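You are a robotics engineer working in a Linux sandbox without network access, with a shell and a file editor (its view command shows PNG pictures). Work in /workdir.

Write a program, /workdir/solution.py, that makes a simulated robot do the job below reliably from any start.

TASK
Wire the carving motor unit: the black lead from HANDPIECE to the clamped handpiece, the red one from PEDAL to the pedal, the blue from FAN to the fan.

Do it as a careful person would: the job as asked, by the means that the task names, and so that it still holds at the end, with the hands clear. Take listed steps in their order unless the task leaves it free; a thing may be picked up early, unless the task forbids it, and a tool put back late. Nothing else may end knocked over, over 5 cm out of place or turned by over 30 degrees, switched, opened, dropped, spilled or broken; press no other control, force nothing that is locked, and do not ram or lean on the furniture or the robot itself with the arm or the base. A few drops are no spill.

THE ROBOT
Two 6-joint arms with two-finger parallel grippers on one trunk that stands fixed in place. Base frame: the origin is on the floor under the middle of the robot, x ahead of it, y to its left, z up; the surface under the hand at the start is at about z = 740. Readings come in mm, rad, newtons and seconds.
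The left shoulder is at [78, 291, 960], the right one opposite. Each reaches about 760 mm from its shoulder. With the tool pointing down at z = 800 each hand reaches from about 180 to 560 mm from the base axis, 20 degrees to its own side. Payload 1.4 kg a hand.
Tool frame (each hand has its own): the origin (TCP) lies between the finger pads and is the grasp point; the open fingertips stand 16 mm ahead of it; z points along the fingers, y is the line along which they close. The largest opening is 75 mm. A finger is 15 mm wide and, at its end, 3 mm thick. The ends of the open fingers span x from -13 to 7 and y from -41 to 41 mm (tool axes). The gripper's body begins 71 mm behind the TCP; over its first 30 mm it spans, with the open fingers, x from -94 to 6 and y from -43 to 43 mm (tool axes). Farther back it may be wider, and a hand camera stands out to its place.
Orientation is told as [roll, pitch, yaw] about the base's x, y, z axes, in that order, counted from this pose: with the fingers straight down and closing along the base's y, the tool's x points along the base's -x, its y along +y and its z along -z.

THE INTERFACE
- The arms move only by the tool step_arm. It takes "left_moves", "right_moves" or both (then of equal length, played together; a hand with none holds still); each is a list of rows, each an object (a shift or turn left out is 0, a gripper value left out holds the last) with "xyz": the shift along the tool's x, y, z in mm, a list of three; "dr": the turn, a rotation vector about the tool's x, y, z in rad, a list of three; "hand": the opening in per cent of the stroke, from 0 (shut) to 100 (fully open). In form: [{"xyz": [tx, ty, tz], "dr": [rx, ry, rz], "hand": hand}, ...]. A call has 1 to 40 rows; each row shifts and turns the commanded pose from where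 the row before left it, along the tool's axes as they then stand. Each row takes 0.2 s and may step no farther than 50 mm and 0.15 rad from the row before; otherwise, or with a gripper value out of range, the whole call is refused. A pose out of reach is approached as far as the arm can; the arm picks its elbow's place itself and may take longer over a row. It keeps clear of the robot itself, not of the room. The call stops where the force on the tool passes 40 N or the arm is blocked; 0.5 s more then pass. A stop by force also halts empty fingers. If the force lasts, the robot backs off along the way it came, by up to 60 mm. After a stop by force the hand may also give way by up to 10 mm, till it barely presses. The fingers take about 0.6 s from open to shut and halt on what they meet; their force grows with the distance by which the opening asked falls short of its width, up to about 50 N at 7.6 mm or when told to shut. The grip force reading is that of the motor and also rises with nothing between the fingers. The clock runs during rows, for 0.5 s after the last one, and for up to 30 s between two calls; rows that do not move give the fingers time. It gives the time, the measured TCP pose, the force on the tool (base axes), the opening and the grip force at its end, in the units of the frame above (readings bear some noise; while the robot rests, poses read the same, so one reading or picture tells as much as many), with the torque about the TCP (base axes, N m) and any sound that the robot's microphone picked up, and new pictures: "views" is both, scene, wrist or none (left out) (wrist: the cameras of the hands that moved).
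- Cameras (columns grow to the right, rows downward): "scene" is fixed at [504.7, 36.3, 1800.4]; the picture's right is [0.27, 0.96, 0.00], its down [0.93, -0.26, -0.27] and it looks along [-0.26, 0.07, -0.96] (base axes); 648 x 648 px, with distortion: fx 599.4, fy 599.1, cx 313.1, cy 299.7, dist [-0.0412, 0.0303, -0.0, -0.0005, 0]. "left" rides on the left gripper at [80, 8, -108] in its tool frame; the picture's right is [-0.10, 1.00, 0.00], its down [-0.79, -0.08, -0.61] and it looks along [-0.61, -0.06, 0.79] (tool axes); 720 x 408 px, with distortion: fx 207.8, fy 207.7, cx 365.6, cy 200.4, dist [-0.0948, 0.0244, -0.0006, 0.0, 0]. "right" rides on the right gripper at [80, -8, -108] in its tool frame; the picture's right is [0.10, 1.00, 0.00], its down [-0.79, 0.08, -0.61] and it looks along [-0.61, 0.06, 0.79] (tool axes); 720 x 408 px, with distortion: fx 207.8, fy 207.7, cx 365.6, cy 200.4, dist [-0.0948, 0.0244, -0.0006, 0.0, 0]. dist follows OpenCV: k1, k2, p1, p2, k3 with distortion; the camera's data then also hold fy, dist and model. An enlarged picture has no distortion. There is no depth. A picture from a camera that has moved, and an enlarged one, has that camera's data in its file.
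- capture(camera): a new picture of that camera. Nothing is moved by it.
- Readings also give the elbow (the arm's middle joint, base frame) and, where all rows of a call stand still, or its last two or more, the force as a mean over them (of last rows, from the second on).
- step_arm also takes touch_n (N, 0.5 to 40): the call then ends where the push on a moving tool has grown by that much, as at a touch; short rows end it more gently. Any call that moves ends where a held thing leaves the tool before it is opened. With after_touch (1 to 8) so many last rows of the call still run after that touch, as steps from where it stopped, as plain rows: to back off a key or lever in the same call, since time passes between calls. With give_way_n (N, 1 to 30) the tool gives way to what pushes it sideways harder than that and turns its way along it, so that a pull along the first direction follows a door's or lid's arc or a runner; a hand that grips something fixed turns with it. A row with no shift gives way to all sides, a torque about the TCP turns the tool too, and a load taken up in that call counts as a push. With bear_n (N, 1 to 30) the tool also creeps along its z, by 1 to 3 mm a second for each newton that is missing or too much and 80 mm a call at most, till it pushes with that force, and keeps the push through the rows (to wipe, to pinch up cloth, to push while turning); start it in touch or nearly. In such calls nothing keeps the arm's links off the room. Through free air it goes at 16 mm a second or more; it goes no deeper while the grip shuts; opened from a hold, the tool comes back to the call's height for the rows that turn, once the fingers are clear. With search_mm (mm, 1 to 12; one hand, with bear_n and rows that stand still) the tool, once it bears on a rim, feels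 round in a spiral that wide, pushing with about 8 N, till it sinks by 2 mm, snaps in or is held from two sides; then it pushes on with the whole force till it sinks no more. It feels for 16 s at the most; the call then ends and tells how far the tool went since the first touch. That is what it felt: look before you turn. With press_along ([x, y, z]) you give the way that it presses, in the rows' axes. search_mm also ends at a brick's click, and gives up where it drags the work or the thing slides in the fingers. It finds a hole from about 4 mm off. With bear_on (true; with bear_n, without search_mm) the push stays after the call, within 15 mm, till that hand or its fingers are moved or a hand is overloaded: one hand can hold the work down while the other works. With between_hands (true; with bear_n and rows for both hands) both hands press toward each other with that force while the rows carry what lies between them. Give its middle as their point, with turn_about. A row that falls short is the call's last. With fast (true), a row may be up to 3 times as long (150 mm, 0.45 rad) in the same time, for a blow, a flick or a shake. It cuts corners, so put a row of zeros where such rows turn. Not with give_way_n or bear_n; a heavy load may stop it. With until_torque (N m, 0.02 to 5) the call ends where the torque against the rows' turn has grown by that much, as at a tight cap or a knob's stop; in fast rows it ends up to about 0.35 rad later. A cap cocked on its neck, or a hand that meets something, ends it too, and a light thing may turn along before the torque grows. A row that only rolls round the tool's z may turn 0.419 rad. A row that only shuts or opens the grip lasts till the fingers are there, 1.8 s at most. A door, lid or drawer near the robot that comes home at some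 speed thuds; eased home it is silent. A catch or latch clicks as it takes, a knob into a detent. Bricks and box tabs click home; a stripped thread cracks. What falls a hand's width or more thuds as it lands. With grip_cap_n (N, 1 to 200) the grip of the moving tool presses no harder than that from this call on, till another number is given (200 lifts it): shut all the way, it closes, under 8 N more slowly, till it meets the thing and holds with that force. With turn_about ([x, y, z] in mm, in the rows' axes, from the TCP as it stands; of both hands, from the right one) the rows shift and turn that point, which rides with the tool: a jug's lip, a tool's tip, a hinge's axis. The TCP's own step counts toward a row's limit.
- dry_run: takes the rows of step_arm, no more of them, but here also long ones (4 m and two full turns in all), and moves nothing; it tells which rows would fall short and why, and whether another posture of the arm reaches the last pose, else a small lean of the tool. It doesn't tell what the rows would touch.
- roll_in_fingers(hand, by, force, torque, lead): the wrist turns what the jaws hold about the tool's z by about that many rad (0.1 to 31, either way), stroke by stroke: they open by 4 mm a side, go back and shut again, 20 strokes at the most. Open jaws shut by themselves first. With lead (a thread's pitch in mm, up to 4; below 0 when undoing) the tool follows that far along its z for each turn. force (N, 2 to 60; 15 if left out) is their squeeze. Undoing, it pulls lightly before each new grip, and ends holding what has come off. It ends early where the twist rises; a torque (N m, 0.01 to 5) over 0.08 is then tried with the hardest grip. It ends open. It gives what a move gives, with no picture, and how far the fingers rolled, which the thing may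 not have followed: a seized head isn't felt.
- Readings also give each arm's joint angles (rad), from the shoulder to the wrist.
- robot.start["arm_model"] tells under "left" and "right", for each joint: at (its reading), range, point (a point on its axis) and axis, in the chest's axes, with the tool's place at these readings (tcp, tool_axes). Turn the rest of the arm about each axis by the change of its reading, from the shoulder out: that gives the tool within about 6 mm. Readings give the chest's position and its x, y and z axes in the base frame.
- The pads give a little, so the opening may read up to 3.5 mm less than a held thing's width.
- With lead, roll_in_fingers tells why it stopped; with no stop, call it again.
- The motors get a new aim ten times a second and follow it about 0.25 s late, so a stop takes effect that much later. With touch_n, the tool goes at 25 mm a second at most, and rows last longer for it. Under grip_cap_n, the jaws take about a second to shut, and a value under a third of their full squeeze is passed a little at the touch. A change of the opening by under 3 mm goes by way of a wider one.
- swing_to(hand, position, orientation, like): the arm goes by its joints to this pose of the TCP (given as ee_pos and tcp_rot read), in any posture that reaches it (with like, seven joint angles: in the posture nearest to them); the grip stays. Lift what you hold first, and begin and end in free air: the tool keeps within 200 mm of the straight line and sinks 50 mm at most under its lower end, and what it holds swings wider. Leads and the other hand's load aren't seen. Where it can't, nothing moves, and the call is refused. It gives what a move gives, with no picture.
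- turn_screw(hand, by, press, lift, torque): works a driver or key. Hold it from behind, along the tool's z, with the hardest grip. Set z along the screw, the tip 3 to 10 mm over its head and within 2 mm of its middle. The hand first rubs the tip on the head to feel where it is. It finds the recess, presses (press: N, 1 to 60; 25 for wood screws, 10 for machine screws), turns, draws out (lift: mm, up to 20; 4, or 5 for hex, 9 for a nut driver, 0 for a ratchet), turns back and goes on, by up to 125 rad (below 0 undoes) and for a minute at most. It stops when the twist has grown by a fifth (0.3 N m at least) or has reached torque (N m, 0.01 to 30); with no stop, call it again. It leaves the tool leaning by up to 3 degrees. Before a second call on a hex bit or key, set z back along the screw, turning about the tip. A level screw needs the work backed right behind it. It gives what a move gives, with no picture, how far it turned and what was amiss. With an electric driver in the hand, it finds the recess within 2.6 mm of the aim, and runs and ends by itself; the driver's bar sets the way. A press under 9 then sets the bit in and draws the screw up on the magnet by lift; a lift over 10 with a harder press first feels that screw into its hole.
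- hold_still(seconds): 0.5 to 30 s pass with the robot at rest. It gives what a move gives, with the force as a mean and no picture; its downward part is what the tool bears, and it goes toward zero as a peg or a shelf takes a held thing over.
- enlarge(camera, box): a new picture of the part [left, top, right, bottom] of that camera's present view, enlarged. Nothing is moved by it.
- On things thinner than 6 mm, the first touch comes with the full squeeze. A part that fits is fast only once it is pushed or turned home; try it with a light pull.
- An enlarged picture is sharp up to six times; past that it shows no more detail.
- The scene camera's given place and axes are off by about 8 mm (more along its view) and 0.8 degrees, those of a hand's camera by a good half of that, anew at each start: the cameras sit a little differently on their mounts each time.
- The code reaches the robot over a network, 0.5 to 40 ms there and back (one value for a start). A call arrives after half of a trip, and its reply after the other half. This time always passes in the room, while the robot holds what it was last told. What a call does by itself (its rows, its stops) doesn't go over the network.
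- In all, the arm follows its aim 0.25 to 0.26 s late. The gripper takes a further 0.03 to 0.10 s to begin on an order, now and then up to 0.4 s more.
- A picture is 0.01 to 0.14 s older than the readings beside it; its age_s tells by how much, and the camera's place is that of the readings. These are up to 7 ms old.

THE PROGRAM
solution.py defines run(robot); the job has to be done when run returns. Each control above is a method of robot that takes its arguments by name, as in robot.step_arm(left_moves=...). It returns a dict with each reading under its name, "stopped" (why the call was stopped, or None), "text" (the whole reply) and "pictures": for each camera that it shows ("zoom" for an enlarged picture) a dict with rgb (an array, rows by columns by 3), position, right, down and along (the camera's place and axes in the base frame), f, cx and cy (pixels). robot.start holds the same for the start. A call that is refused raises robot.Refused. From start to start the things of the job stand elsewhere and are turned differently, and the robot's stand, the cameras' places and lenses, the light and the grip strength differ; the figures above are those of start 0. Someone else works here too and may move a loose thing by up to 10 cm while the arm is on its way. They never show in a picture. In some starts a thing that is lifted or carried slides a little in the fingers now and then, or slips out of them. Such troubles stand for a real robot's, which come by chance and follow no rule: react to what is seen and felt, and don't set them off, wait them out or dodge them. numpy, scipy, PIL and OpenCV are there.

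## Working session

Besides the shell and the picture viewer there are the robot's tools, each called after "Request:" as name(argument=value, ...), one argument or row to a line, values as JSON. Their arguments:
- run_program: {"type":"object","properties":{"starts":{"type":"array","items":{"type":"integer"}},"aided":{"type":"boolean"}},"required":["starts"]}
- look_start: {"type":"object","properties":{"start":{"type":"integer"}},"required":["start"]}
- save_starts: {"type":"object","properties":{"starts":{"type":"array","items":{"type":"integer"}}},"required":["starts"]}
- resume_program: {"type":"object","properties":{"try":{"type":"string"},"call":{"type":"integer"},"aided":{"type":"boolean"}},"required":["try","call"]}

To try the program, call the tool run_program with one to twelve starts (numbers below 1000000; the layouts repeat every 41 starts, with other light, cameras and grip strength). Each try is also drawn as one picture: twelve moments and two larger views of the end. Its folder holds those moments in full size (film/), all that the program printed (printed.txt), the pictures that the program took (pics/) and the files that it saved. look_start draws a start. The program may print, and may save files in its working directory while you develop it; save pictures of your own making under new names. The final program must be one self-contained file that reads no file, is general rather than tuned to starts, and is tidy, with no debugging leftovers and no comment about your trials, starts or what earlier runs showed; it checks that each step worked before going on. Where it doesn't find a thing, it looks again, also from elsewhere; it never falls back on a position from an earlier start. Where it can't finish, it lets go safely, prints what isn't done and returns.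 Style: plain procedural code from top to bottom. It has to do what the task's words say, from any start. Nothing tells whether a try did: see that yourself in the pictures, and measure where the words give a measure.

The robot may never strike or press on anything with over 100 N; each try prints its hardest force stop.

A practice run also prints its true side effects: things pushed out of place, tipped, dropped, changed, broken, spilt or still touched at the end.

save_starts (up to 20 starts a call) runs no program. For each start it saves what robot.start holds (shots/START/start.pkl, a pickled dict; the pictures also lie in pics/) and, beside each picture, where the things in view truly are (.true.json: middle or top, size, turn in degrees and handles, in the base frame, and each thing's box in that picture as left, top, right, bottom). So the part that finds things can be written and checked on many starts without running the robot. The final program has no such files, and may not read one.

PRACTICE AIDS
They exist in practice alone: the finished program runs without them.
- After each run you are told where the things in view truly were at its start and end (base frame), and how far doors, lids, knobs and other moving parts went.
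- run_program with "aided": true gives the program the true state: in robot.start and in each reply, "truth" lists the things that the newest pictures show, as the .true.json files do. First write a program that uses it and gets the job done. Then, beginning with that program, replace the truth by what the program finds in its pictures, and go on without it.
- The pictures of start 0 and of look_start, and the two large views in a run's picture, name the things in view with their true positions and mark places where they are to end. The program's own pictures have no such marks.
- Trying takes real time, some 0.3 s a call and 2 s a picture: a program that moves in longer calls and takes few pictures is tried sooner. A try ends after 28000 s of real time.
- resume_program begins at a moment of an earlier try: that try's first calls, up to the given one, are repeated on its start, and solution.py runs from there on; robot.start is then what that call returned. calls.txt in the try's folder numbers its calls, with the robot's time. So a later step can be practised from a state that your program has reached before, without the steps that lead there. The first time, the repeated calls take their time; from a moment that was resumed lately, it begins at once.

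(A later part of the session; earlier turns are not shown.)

Request:
run_program(
  starts=[1000,1001,1002,1003,1004,1005,1006,1007,1008,1009,1010,1011],
  aided=false,
)

```text
start 1000: the program ran to its end; ended at 583 s after 296 calls; force stops 0; side effects: none; picture: runs/048_start1000/film.png
truly, at the start (base frame, mm): red lead middle [430.0, 24.0, 743.0]; red plug middle [477.0, 249.0, 747.0], turned 86.0 degrees; red plug middle [383.0, -200.0, 747.0], turned 80.0 degrees; blue lead middle [423.0, 213.0, 744.0]; blue plug middle [399.0, 442.0, 747.0], turned 82.0 degrees; blue plug middle [473.0, -9.0, 748.0], turned -71.0 degrees; black lead middle [439.0, 132.0, 743.0]; black plug middle [469.0, 359.0, 747.0], turned -80.0 degrees; black plug middle [429.0, -96.0, 747.0], turned -82.0 degrees; lantern post middle [293.0, -650.0, 810.0], turned 0.0 degrees; ribbed lock ring middle [220.0, 650.0, 755.0], turned -90.0 degrees; lantern post middle [247.0, -650.0, 810.0], turned 0.0 degrees; pierced panel middle [410.0, -600.0, 794.0], turned 0.0 degrees; gold ball burr middle [375.0, 645.0, 770.0], turned -90.0 degrees; pierced panel middle [410.0, -630.0, 794.0], turned 0.0 degrees; blue taper burr middle [375.0, 685.0, 771.0], turned -90.0 degrees
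truly, at the end (base frame, mm): red lead middle [385.0, -55.0, 758.0]; red plug middle [494.0, 82.0, 779.0], turned -90.0 degrees; red plug middle [484.0, -190.0, 763.0], turned -150.0 degrees; blue lead middle [383.0, 323.0, 763.0]; blue plug middle [508.0, 385.0, 771.0], turned 0.0 degrees; blue plug middle [494.0, 238.0, 779.0], turned -8.0 degrees; black lead middle [365.0, 61.0, 762.0]; black plug middle [493.0, 161.0, 780.0], turned -92.0 degrees; black plug middle [460.0, -49.0, 785.0], turned -45.0 degrees; lantern post middle [247.0, -650.0, 810.0], turned 0.0 degrees; lantern post middle [293.0, -650.0, 810.0], turned 0.0 degrees; pierced panel middle [410.0, -600.0, 794.0], turned 0.0 degrees; pierced panel middle [410.0, -630.0, 794.0], turned 0.0 degrees; gold ball burr middle [375.0, 645.0, 770.0], turned -90.0 degrees; ribbed lock ring middle [220.0, 650.0, 755.0], turned -90.0 degrees; pierced panel middle [410.0, -660.0, 794.0], turned 0.0 degrees

start 1001: the program ran to its end; ended at 644 s after 334 calls; force stops 0; side effects: none; picture: runs/048_start1001/film.png
truly, at the start (base frame, mm): red lead middle [327.0, -102.0, 743.0]; red plug middle [376.0, 122.0, 747.0], turned 85.0 degrees; red plug middle [271.0, -325.0, 747.0], turned 77.0 degrees; blue lead middle [301.0, 219.0, 743.0]; blue plug middle [333.0, 447.0, 747.0], turned 77.0 degrees; blue plug middle [266.0, -8.0, 747.0], turned -124.0 degrees; black lead middle [323.0, -31.0, 744.0]; black plug middle [279.0, 195.0, 748.0], turned -79.0 degrees; black plug middle [358.0, -258.0, 747.0], turned -60.0 degrees; carving motor unit middle [471.0, 110.0, 800.0], turned -90.0 degrees; clamped handpiece middle [454.0, -100.0, 772.0], turned -90.0 degrees; speed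 pedal middle [466.0, -240.0, 765.0], turned -90.0 degrees; dust fan middle [479.0, 370.0, 837.0], turned -90.0 degrees
truly, at the end (base frame, mm): red lead middle [285.0, -107.0, 758.0]; red plug middle [394.0, 32.0, 780.0], turned -90.0 degrees; red plug middle [384.0, -240.0, 762.0], turned -165.0 degrees; blue lead middle [282.0, 270.0, 761.0]; blue plug middle [409.0, 334.0, 771.0], turned -7.0 degrees; blue plug middle [393.0, 188.0, 778.0], turned -2.0 degrees; black lead middle [265.0, 1.0, 761.0]; black plug middle [393.0, 110.0, 779.0], turned -90.0 degrees; black plug middle [361.0, -100.0, 785.0], turned 154.0 degrees; dust fan middle [479.0, 370.0, 837.0], turned -90.0 degrees; gold ball burr middle [275.0, 595.0, 770.0], turned -90.0 degrees; blue taper burr middle [275.0, 635.0, 771.0], turned -90.0 degrees; pierced panel middle [310.0, -650.0, 794.0], turned 0.0 degrees; burr block middle [275.0, 635.0, 750.0], turned -90.0 degrees; pierced panel middle [310.0, -680.0, 794.0], turned 0.0 degrees; speed pedal middle [467.0, -240.0, 765.0], turned -90.0 degrees

start 1002: the program ran to its end; ended at 607 s after 313 calls; force stops 0; side effects: none; picture: runs/048_start1002/film.png
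truly, at the start (base frame, mm): red lead middle [388.0, -98.0, 743.0]; red plug middle [385.0, 132.0, 747.0], turned -56.0 degrees; red plug middle [393.0, -327.0, 747.0], turned -48.0 degrees; blue lead middle [410.0, 142.0, 743.0]; blue plug middle [393.0, 371.0, 748.0], turned 97.0 degrees; blue plug middle [403.0, -88.0, 747.0], turned 12.0 degrees; black lead middle [456.0, 99.0, 743.0]; black plug middle [403.0, 317.0, 753.0], turned 139.0 degrees; black plug middle [453.0, -130.0, 747.0], turned 28.0 degrees; carving motor unit middle [571.0, 110.0, 800.0], turned -90.0 degrees; clamped handpiece middle [554.0, -100.0, 772.0], turned -90.0 degrees; speed pedal middle [566.0, -240.0, 765.0], turned -90.0 degrees
truly, at the end (base frame, mm): red lead middle [386.0, -105.0, 757.0]; red plug middle [494.0, 32.0, 780.0], turned 82.0 degrees; red plug middle [484.0, -240.0, 762.0], turned -169.0 degrees; blue lead middle [382.0, 267.0, 763.0]; blue plug middle [508.0, 335.0, 771.0], turned 2.0 degrees; blue plug middle [494.0, 188.0, 780.0], turned 11.0 degrees; black lead middle [365.0, 8.0, 760.0]; black plug middle [494.0, 110.0, 780.0], turned -91.0 degrees; black plug middle [460.0, -99.0, 784.0], turned -168.0 degrees; gold ball burr middle [375.0, 595.0, 770.0], turned -90.0 degrees; blue taper burr middle [375.0, 635.0, 771.0], turned -90.0 degrees; pierced panel middle [410.0, -650.0, 794.0], turned 0.0 degrees; lantern post middle [293.0, -700.0, 810.0], turned 0.0 degrees; lantern post middle [247.0, -700.0, 810.0], turned 0.0 degrees; burr block middle [375.0, 635.0, 750.0], turned -90.0 degrees; collet spindle middle [375.0, 675.0, 789.0], turned -90.0 degrees

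start 1003: the program ran to its end; ended at 807 s after 453 calls; force stops 0; side effects: none; picture: runs/048_start1003/film.png
truly, at the start (base frame, mm): red lead middle [354.0, 11.0, 744.0]; red plug middle [322.0, 238.0, 747.0], turned -83.0 degrees; red plug middle [372.0, -219.0, 747.0], turned 53.0 degrees; blue lead middle [346.0, 125.0, 743.0]; blue plug middle [387.0, 350.0, 747.0], turned 99.0 degrees; blue plug middle [304.0, -101.0, 747.0], turned -138.0 degrees; black lead middle [275.0, -5.0, 743.0]; black plug middle [290.0, 224.0, 747.0], turned 90.0 degrees; black plug middle [259.0, -234.0, 747.0], turned 59.0 degrees; carving motor unit middle [471.0, 110.0, 800.0], turned -90.0 degrees; clamped handpiece middle [454.0, -100.0, 772.0], turned -90.0 degrees; dust fan middle [479.0, 370.0, 837.0], turned -90.0 degrees; speed pedal middle [466.0, -240.0, 765.0], turned -90.0 degrees
truly, at the end (base frame, mm): red lead middle [286.0, -104.0, 757.0]; red plug middle [394.0, 32.0, 780.0], turned -56.0 degrees; red plug middle [384.0, -240.0, 763.0], turned -167.0 degrees; blue lead middle [282.0, 268.0, 761.0]; blue plug middle [409.0, 334.0, 771.0], turned -8.0 degrees; blue plug middle [393.0, 188.0, 778.0], turned -21.0 degrees; black lead middle [265.0, 8.0, 757.0]; black plug middle [392.0, 110.0, 779.0], turned -22.0 degrees; black plug middle [360.0, -100.0, 785.0], turned 151.0 degrees; dust fan middle [479.0, 370.0, 837.0], turned -90.0 degrees; gold ball burr middle [275.0, 595.0, 770.0], turned -90.0 degrees; blue taper burr middle [275.0, 635.0, 771.0], turned -90.0 degrees; pierced panel middle [310.0, -650.0, 794.0], turned 0.0 degrees; burr block middle [275.0, 635.0, 750.0], turned -90.0 degrees; collet spindle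 middle [275.0, 675.0, 789.0], turned -90.0 degrees; pierced panel middle [310.0, -680.0, 794.0], turned 0.0 degrees

start 1004: the program ran to its end; ended at 625 s after 330 calls; force stops 0; side effects: none; picture: runs/048_start1004/film.png
truly, at the start (base frame, mm): red lead middle [365.0, 8.0, 743.0]; red plug middle [365.0, 238.0, 747.0], turned 69.0 degrees; red plug middle [366.0, -222.0, 747.0], turned 66.0 degrees; blue lead middle [392.0, 116.0, 743.0]; blue plug middle [401.0, 346.0, 747.0], turned -142.0 degrees; blue plug middle [382.0, -114.0, 747.0], turned 98.0 degrees; black lead middle [284.0, 90.0, 743.0]; black plug middle [277.0, 320.0, 747.0], turned 95.0 degrees; black plug middle [292.0, -140.0, 747.0], turned 39.0 degrees; clamped handpiece middle [505.0, -150.0, 772.0], turned -90.0 degrees; carving motor unit middle [521.0, 60.0, 800.0], turned -90.0 degrees; speed pedal middle [517.0, -290.0, 765.0], turned -90.0 degrees; dust fan middle [529.0, 320.0, 837.0], turned -90.0 degrees
truly, at the end (base frame, mm): red lead middle [336.0, -155.0, 759.0]; red plug middle [443.0, -18.0, 781.0], turned -160.0 degrees; red plug middle [434.0, -290.0, 762.0], turned -174.0 degrees; blue lead middle [332.0, 218.0, 762.0]; blue plug middle [458.0, 285.0, 771.0], turned -16.0 degrees; blue plug middle [443.0, 138.0, 779.0], turned -8.0 degrees; black lead middle [315.0, -44.0, 762.0]; black plug middle [444.0, 60.0, 780.0], turned -90.0 degrees; black plug middle [410.0, -149.0, 785.0], turned -56.0 degrees; gold ball burr middle [325.0, 545.0, 770.0], turned -90.0 degrees; blue taper burr middle [325.0, 585.0, 771.0], turned -90.0 degrees; burr block middle [325.0, 585.0, 750.0], turned -90.0 degrees; collet spindle middle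 [325.0, 625.0, 789.0], turned -90.0 degrees; dust fan middle [529.0, 320.0, 837.0], turned -90.0 degrees; nose tip middle [200.0, 625.0, 745.0], turned -90.0 degrees; pierced panel middle [360.0, -700.0, 794.0], turned 0.0 degrees

start 1005: the program ran to its end; ended at 619 s after 320 calls; force stops 0; side effects: none; picture: runs/048_start1005/film.png
truly, at the start (base frame, mm): red lead middle [513.0, -160.0, 743.0]; red plug middle [504.0, 70.0, 747.0], turned 7.0 degrees; red plug middle [523.0, -389.0, 747.0], turned 24.0 degrees; blue lead middle [468.0, 3.0, 743.0]; blue plug middle [464.0, 233.0, 747.0], turned 104.0 degrees; blue plug middle [471.0, -226.0, 747.0], turned 119.0 degrees; black lead middle [376.0, -95.0, 743.0]; black plug middle [378.0, 135.0, 747.0], turned 92.0 degrees; black plug middle [373.0, -325.0, 747.0], turned 36.0 degrees; ribbed lock ring middle [270.0, 500.0, 755.0], turned -90.0 degrees; gold ball burr middle [425.0, 495.0, 770.0], turned -90.0 degrees; blue taper burr middle [425.0, 535.0, 771.0], turned -90.0 degrees; nose tip middle [300.0, 575.0, 745.0], turned -90.0 degrees; collet spindle middle [425.0, 575.0, 789.0], turned -90.0 degrees; burr block middle [425.0, 535.0, 750.0], turned -90.0 degrees; drive coupling middle [200.0, 580.0, 750.0], turned -90.0 degrees
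truly, at the end (base frame, mm): red lead middle [436.0, -207.0, 759.0]; red plug middle [544.0, -68.0, 780.0], turned -90.0 degrees; red plug middle [534.0, -340.0, 763.0], turned -178.0 degrees; blue lead middle [432.0, 169.0, 762.0]; blue plug middle [558.0, 235.0, 771.0], turned -20.0 degrees; blue plug middle [544.0, 88.0, 780.0], turned 3.0 degrees; black lead middle [415.0, -92.0, 761.0]; black plug middle [544.0, 10.0, 780.0], turned -90.0 degrees; black plug middle [511.0, -200.0, 785.0], turned 9.0 degrees; ribbed lock ring middle [270.0, 500.0, 755.0], turned -90.0 degrees; gold ball burr middle [425.0, 495.0, 770.0], turned -90.0 degrees; blue taper burr middle [425.0, 535.0, 771.0], turned -90.0 degrees; nose tip middle [300.0, 575.0, 745.0], turned -90.0 degrees; collet spindle middle [425.0, 575.0, 789.0], turned -90.0 degrees; burr block middle [425.0, 535.0, 750.0], turned -90.0 degrees; speed pedal middle [617.0, -340.0, 765.0], turned -90.0 degrees

start 1006: the program ran to its end; ended at 616 s after 322 calls; force stops 0; side effects: none; picture: runs/048_start1006/film.png
truly, at the start (base frame, mm): red lead middle [312.0, 20.0, 743.0]; red plug middle [334.0, 248.0, 747.0], turned -1.0 degrees; red plug middle [289.0, -209.0, 747.0], turned 16.0 degrees; blue lead middle [371.0, 293.0, 743.0]; blue plug middle [343.0, 521.0, 747.0], turned 110.0 degrees; blue plug middle [400.0, 66.0, 747.0], turned 125.0 degrees; black lead middle [413.0, 19.0, 743.0]; black plug middle [411.0, 249.0, 747.0], turned 93.0 degrees; black plug middle [414.0, -210.0, 747.0], turned 37.0 degrees; carving motor unit middle [521.0, 160.0, 800.0], turned -90.0 degrees; dust fan middle [529.0, 420.0, 837.0], turned -90.0 degrees; clamped handpiece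 middle [504.0, -50.0, 772.0], turned -90.0 degrees; speed pedal middle [516.0, -190.0, 765.0], turned -90.0 degrees
truly, at the end (base frame, mm): red lead middle [335.0, -58.0, 758.0]; red plug middle [444.0, 82.0, 780.0], turned -90.0 degrees; red plug middle [434.0, -190.0, 762.0], turned -176.0 degrees; blue lead middle [332.0, 317.0, 764.0]; blue plug middle [458.0, 384.0, 772.0], turned 80.0 degrees; blue plug middle [443.0, 238.0, 779.0], turned 19.0 degrees; black lead middle [315.0, 54.0, 760.0]; black plug middle [444.0, 160.0, 780.0], turned -90.0 degrees; black plug middle [410.0, -50.0, 784.0], turned 141.0 degrees; pierced panel middle [360.0, -600.0, 794.0], turned 0.0 degrees; lantern post middle [243.0, -650.0, 810.0], turned 0.0 degrees; pierced panel middle [360.0, -630.0, 794.0], turned 0.0 degrees; dust fan middle [529.0, 420.0, 837.0], turned -90.0 degrees; lantern post middle [197.0, -650.0, 810.0], turned 0.0 degrees; gold ball burr middle [325.0, 645.0, 770.0], turned -90.0 degrees; pierced panel middle [360.0, -660.0, 794.0], turned 0.0 degrees

start 1007: the program ran to its end; ended at 912 s after 434 calls; force stops 0; side effects: none; picture: runs/048_start1007/film.png
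truly, at the start (base frame, mm): red lead middle [433.0, -146.0, 744.0]; red plug middle [403.0, 81.0, 747.0], turned -59.0 degrees; red plug middle [467.0, -373.0, 747.0], turned -156.0 degrees; blue lead middle [436.0, -78.0, 744.0]; blue plug middle [453.0, 149.0, 747.0], turned 6.0 degrees; blue plug middle [393.0, -295.0, 748.0], turned -128.0 degrees; black lead middle [450.0, 14.0, 743.0]; black plug middle [479.0, 240.0, 747.0], turned -86.0 degrees; black plug middle [424.0, -212.0, 747.0], turned -180.0 degrees; gold ball burr middle [375.0, 445.0, 770.0], turned -90.0 degrees; blue taper burr middle [375.0, 485.0, 771.0], turned -90.0 degrees; ribbed lock ring middle [220.0, 450.0, 755.0], turned -90.0 degrees; collet spindle middle [375.0, 525.0, 789.0], turned -90.0 degrees; burr block middle [375.0, 485.0, 750.0], turned -90.0 degrees; nose tip middle [250.0, 525.0, 745.0], turned -90.0 degrees; drive coupling middle [150.0, 530.0, 750.0], turned -90.0 degrees
truly, at the end (base frame, mm): red lead middle [385.0, -248.0, 758.0]; red plug middle [484.0, -390.0, 762.0], turned 176.0 degrees; red plug middle [493.0, -118.0, 779.0], turned 90.0 degrees; blue lead middle [383.0, 117.0, 764.0]; blue plug middle [509.0, 185.0, 772.0], turned 5.0 degrees; blue plug middle [493.0, 37.0, 780.0], turned 80.0 degrees; black lead middle [366.0, -140.0, 758.0]; black plug middle [493.0, -40.0, 779.0], turned 18.0 degrees; black plug middle [460.0, -250.0, 785.0], turned -70.0 degrees; gold ball burr middle [375.0, 445.0, 770.0], turned -90.0 degrees; ribbed lock ring middle [220.0, 450.0, 755.0], turned -90.0 degrees; blue taper burr middle [375.0, 485.0, 771.0], turned -90.0 degrees; collet spindle middle [375.0, 525.0, 789.0], turned -90.0 degrees; burr block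 middle [375.0, 485.0, 750.0], turned -90.0 degrees; speed pedal middle [567.0, -390.0, 765.0], turned -90.0 degrees; carving tool leaflet middle [569.0, 630.0, 873.0], turned -90.0 degrees

start 1008: the program ran to its end; ended at 709 s after 393 calls; force stops 0; side effects: none; picture: runs/048_start1008/film.png
truly, at the start (base frame, mm): red lead middle [375.0, -92.0, 743.0]; red plug middle [425.0, 131.0, 747.0], turned -116.0 degrees; red plug middle [323.0, -314.0, 747.0], turned -78.0 degrees; blue lead middle [398.0, 166.0, 744.0]; blue plug middle [392.0, 395.0, 747.0], turned -121.0 degrees; blue plug middle [429.0, -59.0, 748.0], turned -80.0 degrees; black lead middle [362.0, 32.0, 744.0]; black plug middle [344.0, 260.0, 747.0], turned -74.0 degrees; black plug middle [398.0, -192.0, 747.0], turned -71.0 degrees; clamped handpiece middle [505.0, -150.0, 772.0], turned -90.0 degrees; carving motor unit middle [521.0, 60.0, 800.0], turned -90.0 degrees; speed pedal middle [517.0, -290.0, 765.0], turned -90.0 degrees; dust fan middle [529.0, 320.0, 837.0], turned -90.0 degrees
truly, at the end (base frame, mm): red lead middle [335.0, -157.0, 758.0]; red plug middle [444.0, -18.0, 780.0], turned -90.0 degrees; red plug middle [434.0, -290.0, 762.0], turned -176.0 degrees; blue lead middle [333.0, 220.0, 763.0]; blue plug middle [459.0, 285.0, 772.0], turned -34.0 degrees; blue plug middle [444.0, 138.0, 780.0], turned 44.0 degrees; black lead middle [315.0, -35.0, 762.0]; black plug middle [443.0, 60.0, 779.0], turned -53.0 degrees; black plug middle [411.0, -150.0, 785.0], turned -90.0 degrees; gold ball burr middle [325.0, 545.0, 770.0], turned -90.0 degrees; blue taper burr middle [325.0, 585.0, 771.0], turned -90.0 degrees; ribbed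 lock ring middle [170.0, 550.0, 755.0], turned -90.0 degrees; burr block middle [325.0, 585.0, 750.0], turned -90.0 degrees; collet spindle middle [325.0, 625.0, 789.0], turned -90.0 degrees; dust fan middle [529.0, 320.0, 837.0], turned -90.0 degrees; pierced panel middle [360.0, -700.0, 794.0], turned 0.0 degrees

start 1009: the program ran to its end; ended at 634 s after 323 calls; force stops 0; side effects: none; picture: runs/048_start1009/film.png
truly, at the start (base frame, mm): red lead middle [364.0, -11.0, 743.0]; red plug middle [337.0, 217.0, 747.0], turned 11.0 degrees; red plug middle [390.0, -239.0, 747.0], turned 28.0 degrees; blue lead middle [421.0, 198.0, 743.0]; blue plug middle [429.0, 427.0, 747.0], turned 101.0 degrees; blue plug middle [414.0, -32.0, 747.0], turned 116.0 degrees; black lead middle [277.0, -59.0, 743.0]; black plug middle [275.0, 171.0, 747.0], turned 93.0 degrees; black plug middle [279.0, -289.0, 747.0], turned 37.0 degrees; carving motor unit middle [521.0, 60.0, 800.0], turned -90.0 degrees; clamped handpiece middle [505.0, -150.0, 772.0], turned -90.0 degrees; dust fan middle [529.0, 320.0, 837.0], turned -90.0 degrees; speed pedal middle [517.0, -290.0, 765.0], turned -90.0 degrees
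truly, at the end (base frame, mm): red lead middle [335.0, -156.0, 759.0]; red plug middle [443.0, -17.0, 780.0], turned -92.0 degrees; red plug middle [433.0, -290.0, 763.0], turned 157.0 degrees; blue lead middle [333.0, 219.0, 763.0]; blue plug middle [459.0, 285.0, 772.0], turned -28.0 degrees; blue plug middle [444.0, 138.0, 780.0], turned -12.0 degrees; black lead middle [316.0, -44.0, 758.0]; black plug middle [444.0, 60.0, 779.0], turned -35.0 degrees; black plug middle [410.0, -150.0, 785.0], turned -136.0 degrees; gold ball burr middle [325.0, 545.0, 770.0], turned -90.0 degrees; blue taper burr middle [325.0, 585.0, 771.0], turned -90.0 degrees; ribbed lock ring middle [170.0, 550.0, 755.0], turned -90.0 degrees; burr block middle [325.0, 585.0, 750.0], turned -90.0 degrees; collet spindle middle [325.0, 625.0, 789.0], turned -90.0 degrees; dust fan middle [529.0, 320.0, 837.0], turned -90.0 degrees; nose tip middle [200.0, 625.0, 745.0], turned -90.0 degrees

start 1010: the program ran to its end; ended at 596 s after 315 calls; force stops 0; side effects: none; picture: runs/048_start1010/film.png
truly, at the start (base frame, mm): red lead middle [417.0, -185.0, 743.0]; red plug middle [448.0, 41.0, 747.0], turned 83.0 degrees; red plug middle [388.0, -412.0, 747.0], turned -80.0 degrees; blue lead middle [392.0, 141.0, 746.0]; blue plug middle [362.0, 365.0, 747.0], turned 67.0 degrees; blue plug middle [478.0, -57.0, 748.0], turned -46.0 degrees; black lead middle [413.0, -16.0, 744.0]; black plug middle [371.0, 207.0, 747.0], turned 101.0 degrees; black plug middle [451.0, -241.0, 748.0], turned -77.0 degrees; clamped handpiece middle [555.0, -200.0, 772.0], turned -90.0 degrees; carving motor unit middle [571.0, 10.0, 800.0], turned -90.0 degrees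; speed pedal middle [567.0, -340.0, 765.0], turned -90.0 degrees; dust fan middle [579.0, 270.0, 837.0], turned -90.0 degrees
truly, at the end (base frame, mm): red lead middle [386.0, -204.0, 757.0]; red plug middle [494.0, -68.0, 780.0], turned -77.0 degrees; red plug middle [484.0, -340.0, 762.0], turned -177.0 degrees; blue lead middle [383.0, 172.0, 763.0]; blue plug middle [509.0, 236.0, 771.0], turned 13.0 degrees; blue plug middle [493.0, 88.0, 779.0], turned 2.0 degrees; black lead middle [366.0, -92.0, 761.0]; black plug middle [494.0, 10.0, 780.0], turned -90.0 degrees; black plug middle [461.0, -200.0, 785.0], turned -16.0 degrees; gold ball burr middle [375.0, 495.0, 770.0], turned -90.0 degrees; ribbed lock ring middle [220.0, 500.0, 755.0], turned -90.0 degrees; blue taper burr middle [375.0, 535.0, 771.0], turned -90.0 degrees; collet spindle middle [375.0, 575.0, 789.0], turned -90.0 degrees; burr block middle [375.0, 535.0, 750.0], turned -90.0 degrees; drive coupling middle [150.0, 580.0, 750.0], turned -90.0 degrees; speed pedal middle [568.0, -340.0, 765.0], turned -90.0 degrees

start 1011: the program ran to its end; ended at 636 s after 332 calls; force stops 0; side effects: none; picture: runs/048_start1011/film.png
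truly, at the start (base frame, mm): red lead middle [520.0, -125.0, 743.0]; red plug middle [524.0, 105.0, 747.0], turned 3.0 degrees; red plug middle [516.0, -355.0, 747.0], turned 20.0 degrees; blue lead middle [482.0, 9.0, 743.0]; blue plug middle [469.0, 239.0, 747.0], turned 106.0 degrees; blue plug middle [495.0, -220.0, 747.0], turned 121.0 degrees; black lead middle [434.0, 12.0, 743.0]; black plug middle [414.0, 241.0, 747.0], turned 98.0 degrees; black plug middle [453.0, -217.0, 747.0], turned 42.0 degrees; clamped handpiece middle [604.0, -200.0, 772.0], turned -90.0 degrees; speed pedal middle [616.0, -340.0, 765.0], turned -90.0 degrees; carving motor unit middle [621.0, 10.0, 800.0], turned -90.0 degrees; dust fan middle [629.0, 270.0, 837.0], turned -90.0 degrees
truly, at the end (base frame, mm): red lead middle [436.0, -205.0, 759.0]; red plug middle [543.0, -68.0, 780.0], turned -155.0 degrees; red plug middle [534.0, -340.0, 763.0], turned -169.0 degrees; blue lead middle [432.0, 168.0, 762.0]; blue plug middle [558.0, 235.0, 771.0], turned -19.0 degrees; blue plug middle [543.0, 88.0, 779.0], turned -17.0 degrees; black lead middle [415.0, -93.0, 761.0]; black plug middle [544.0, 10.0, 780.0], turned -90.0 degrees; black plug middle [510.0, -200.0, 785.0], turned -18.0 degrees; ribbed lock ring middle [270.0, 500.0, 755.0], turned -90.0 degrees; gold ball burr middle [425.0, 495.0, 770.0], turned -90.0 degrees; blue taper burr middle [425.0, 535.0, 771.0], turned -90.0 degrees; nose tip middle [300.0, 575.0, 745.0], turned -90.0 degrees; drive coupling middle [200.0, 580.0, 750.0], turned -90.0 degrees; collet spindle middle [425.0, 575.0, 789.0], turned -90.0 degrees; burr block middle [425.0, 535.0, 750.0], turned -90.0 degrees
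```

```bash
cd /workdir; cat chk.py | head -40; python chk.py 048; for s in 1000 1001 1002 1003 1004 1005 1006 1007 1008 1009 1010 1011; do echo $s $(cat runs/048_start$s/printed.txt | head -3); done; ls runs/048_start1000; head -5 runs/048_start1000/calls.txt
```

```text
# chk.py RUN : per start: sounds, stops, shifts, failed picks, loose plugs' nearest approach to the front edge, landing errors
import sys,re
exec(open('off.py').read())
for r in sorted(glob.glob('runs/%s_*'%sys.argv[1])):
    s=int(r.split('start')[1]); T=open(r+'/trace.txt').read(); d=pickle.load(open(r+'/log.pkl','rb')); edge=d['state']['bench'][0][0]
    M=[e for e in d['log'] if e['kind']=='pic' and e['by']=='map_bench']; line=''
    for k in range(1,len(M)//2):
        P=[(c,p) for e in M[2*k:2*k+2] for c,p in true_plugs(e['truth'] or []) if not set(LEADS[c])&set(e['plugged'])]
        if P: line+=' '+'/'.join('%s%d'%(c[-1],min(p[0] for cc,p in P if cc==c)-edge) for c in ('red','blue') if any(cc==c for cc,_ in P))
    land=[]
    for n,name,v in re.findall(r'#(\d+) t=\d+ landing_spot\((\w+)\) -> \[(.*?)\]',T):
        v=np.array(v.split(),float); nx=[e for e in M if e['n']>int(n)][:2]
        P=[p for e in nx for c,p in true_plugs(e['truth'] or []) if name in LEADS[c] and p[2]<758]
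        land.append('%s%s'%(name[0],min((p-v for p in P),key=np.linalg.norm)[:2].round().astype(int) if P else '?'))
    print(s,s%41,'maps',len(M)//2,'shift',T.count('plan_shift'),'miss',T.count('pick() -> None'),'nopress',len(re.findall(r'press_home.*False',T)),{w:T.count(w) for w in ('pop','thud','unplug','out of reach','touch') if w in T} or '',line,' '.join(land))
1000
1001
1002
1003
1004
1005
1006
1007
1008
1009
1010
1011
calls.txt
film
film.png
pics
printed.txt
solution.py
1 1.8 s step_arm
2 3.3 s step_arm
3 6.1 s step_arm
4 6.2 s enlarge
5 9.7 s step_armTraceback (most recent call last):
  File "/workdir/chk.py", line 5, in <module>
    s=int(r.split('start')[1]); T=open(r+'/trace.txt').read(); d=pickle.load(open(r+'/log.pkl','rb')); edge=d['state']['bench'][0][0]
                                  ~~~~^^^^^^^^^^^^^^^^
FileNotFoundError: [Errno 2] No such file or directory: 'runs/048_start1000/trace.txt'
```

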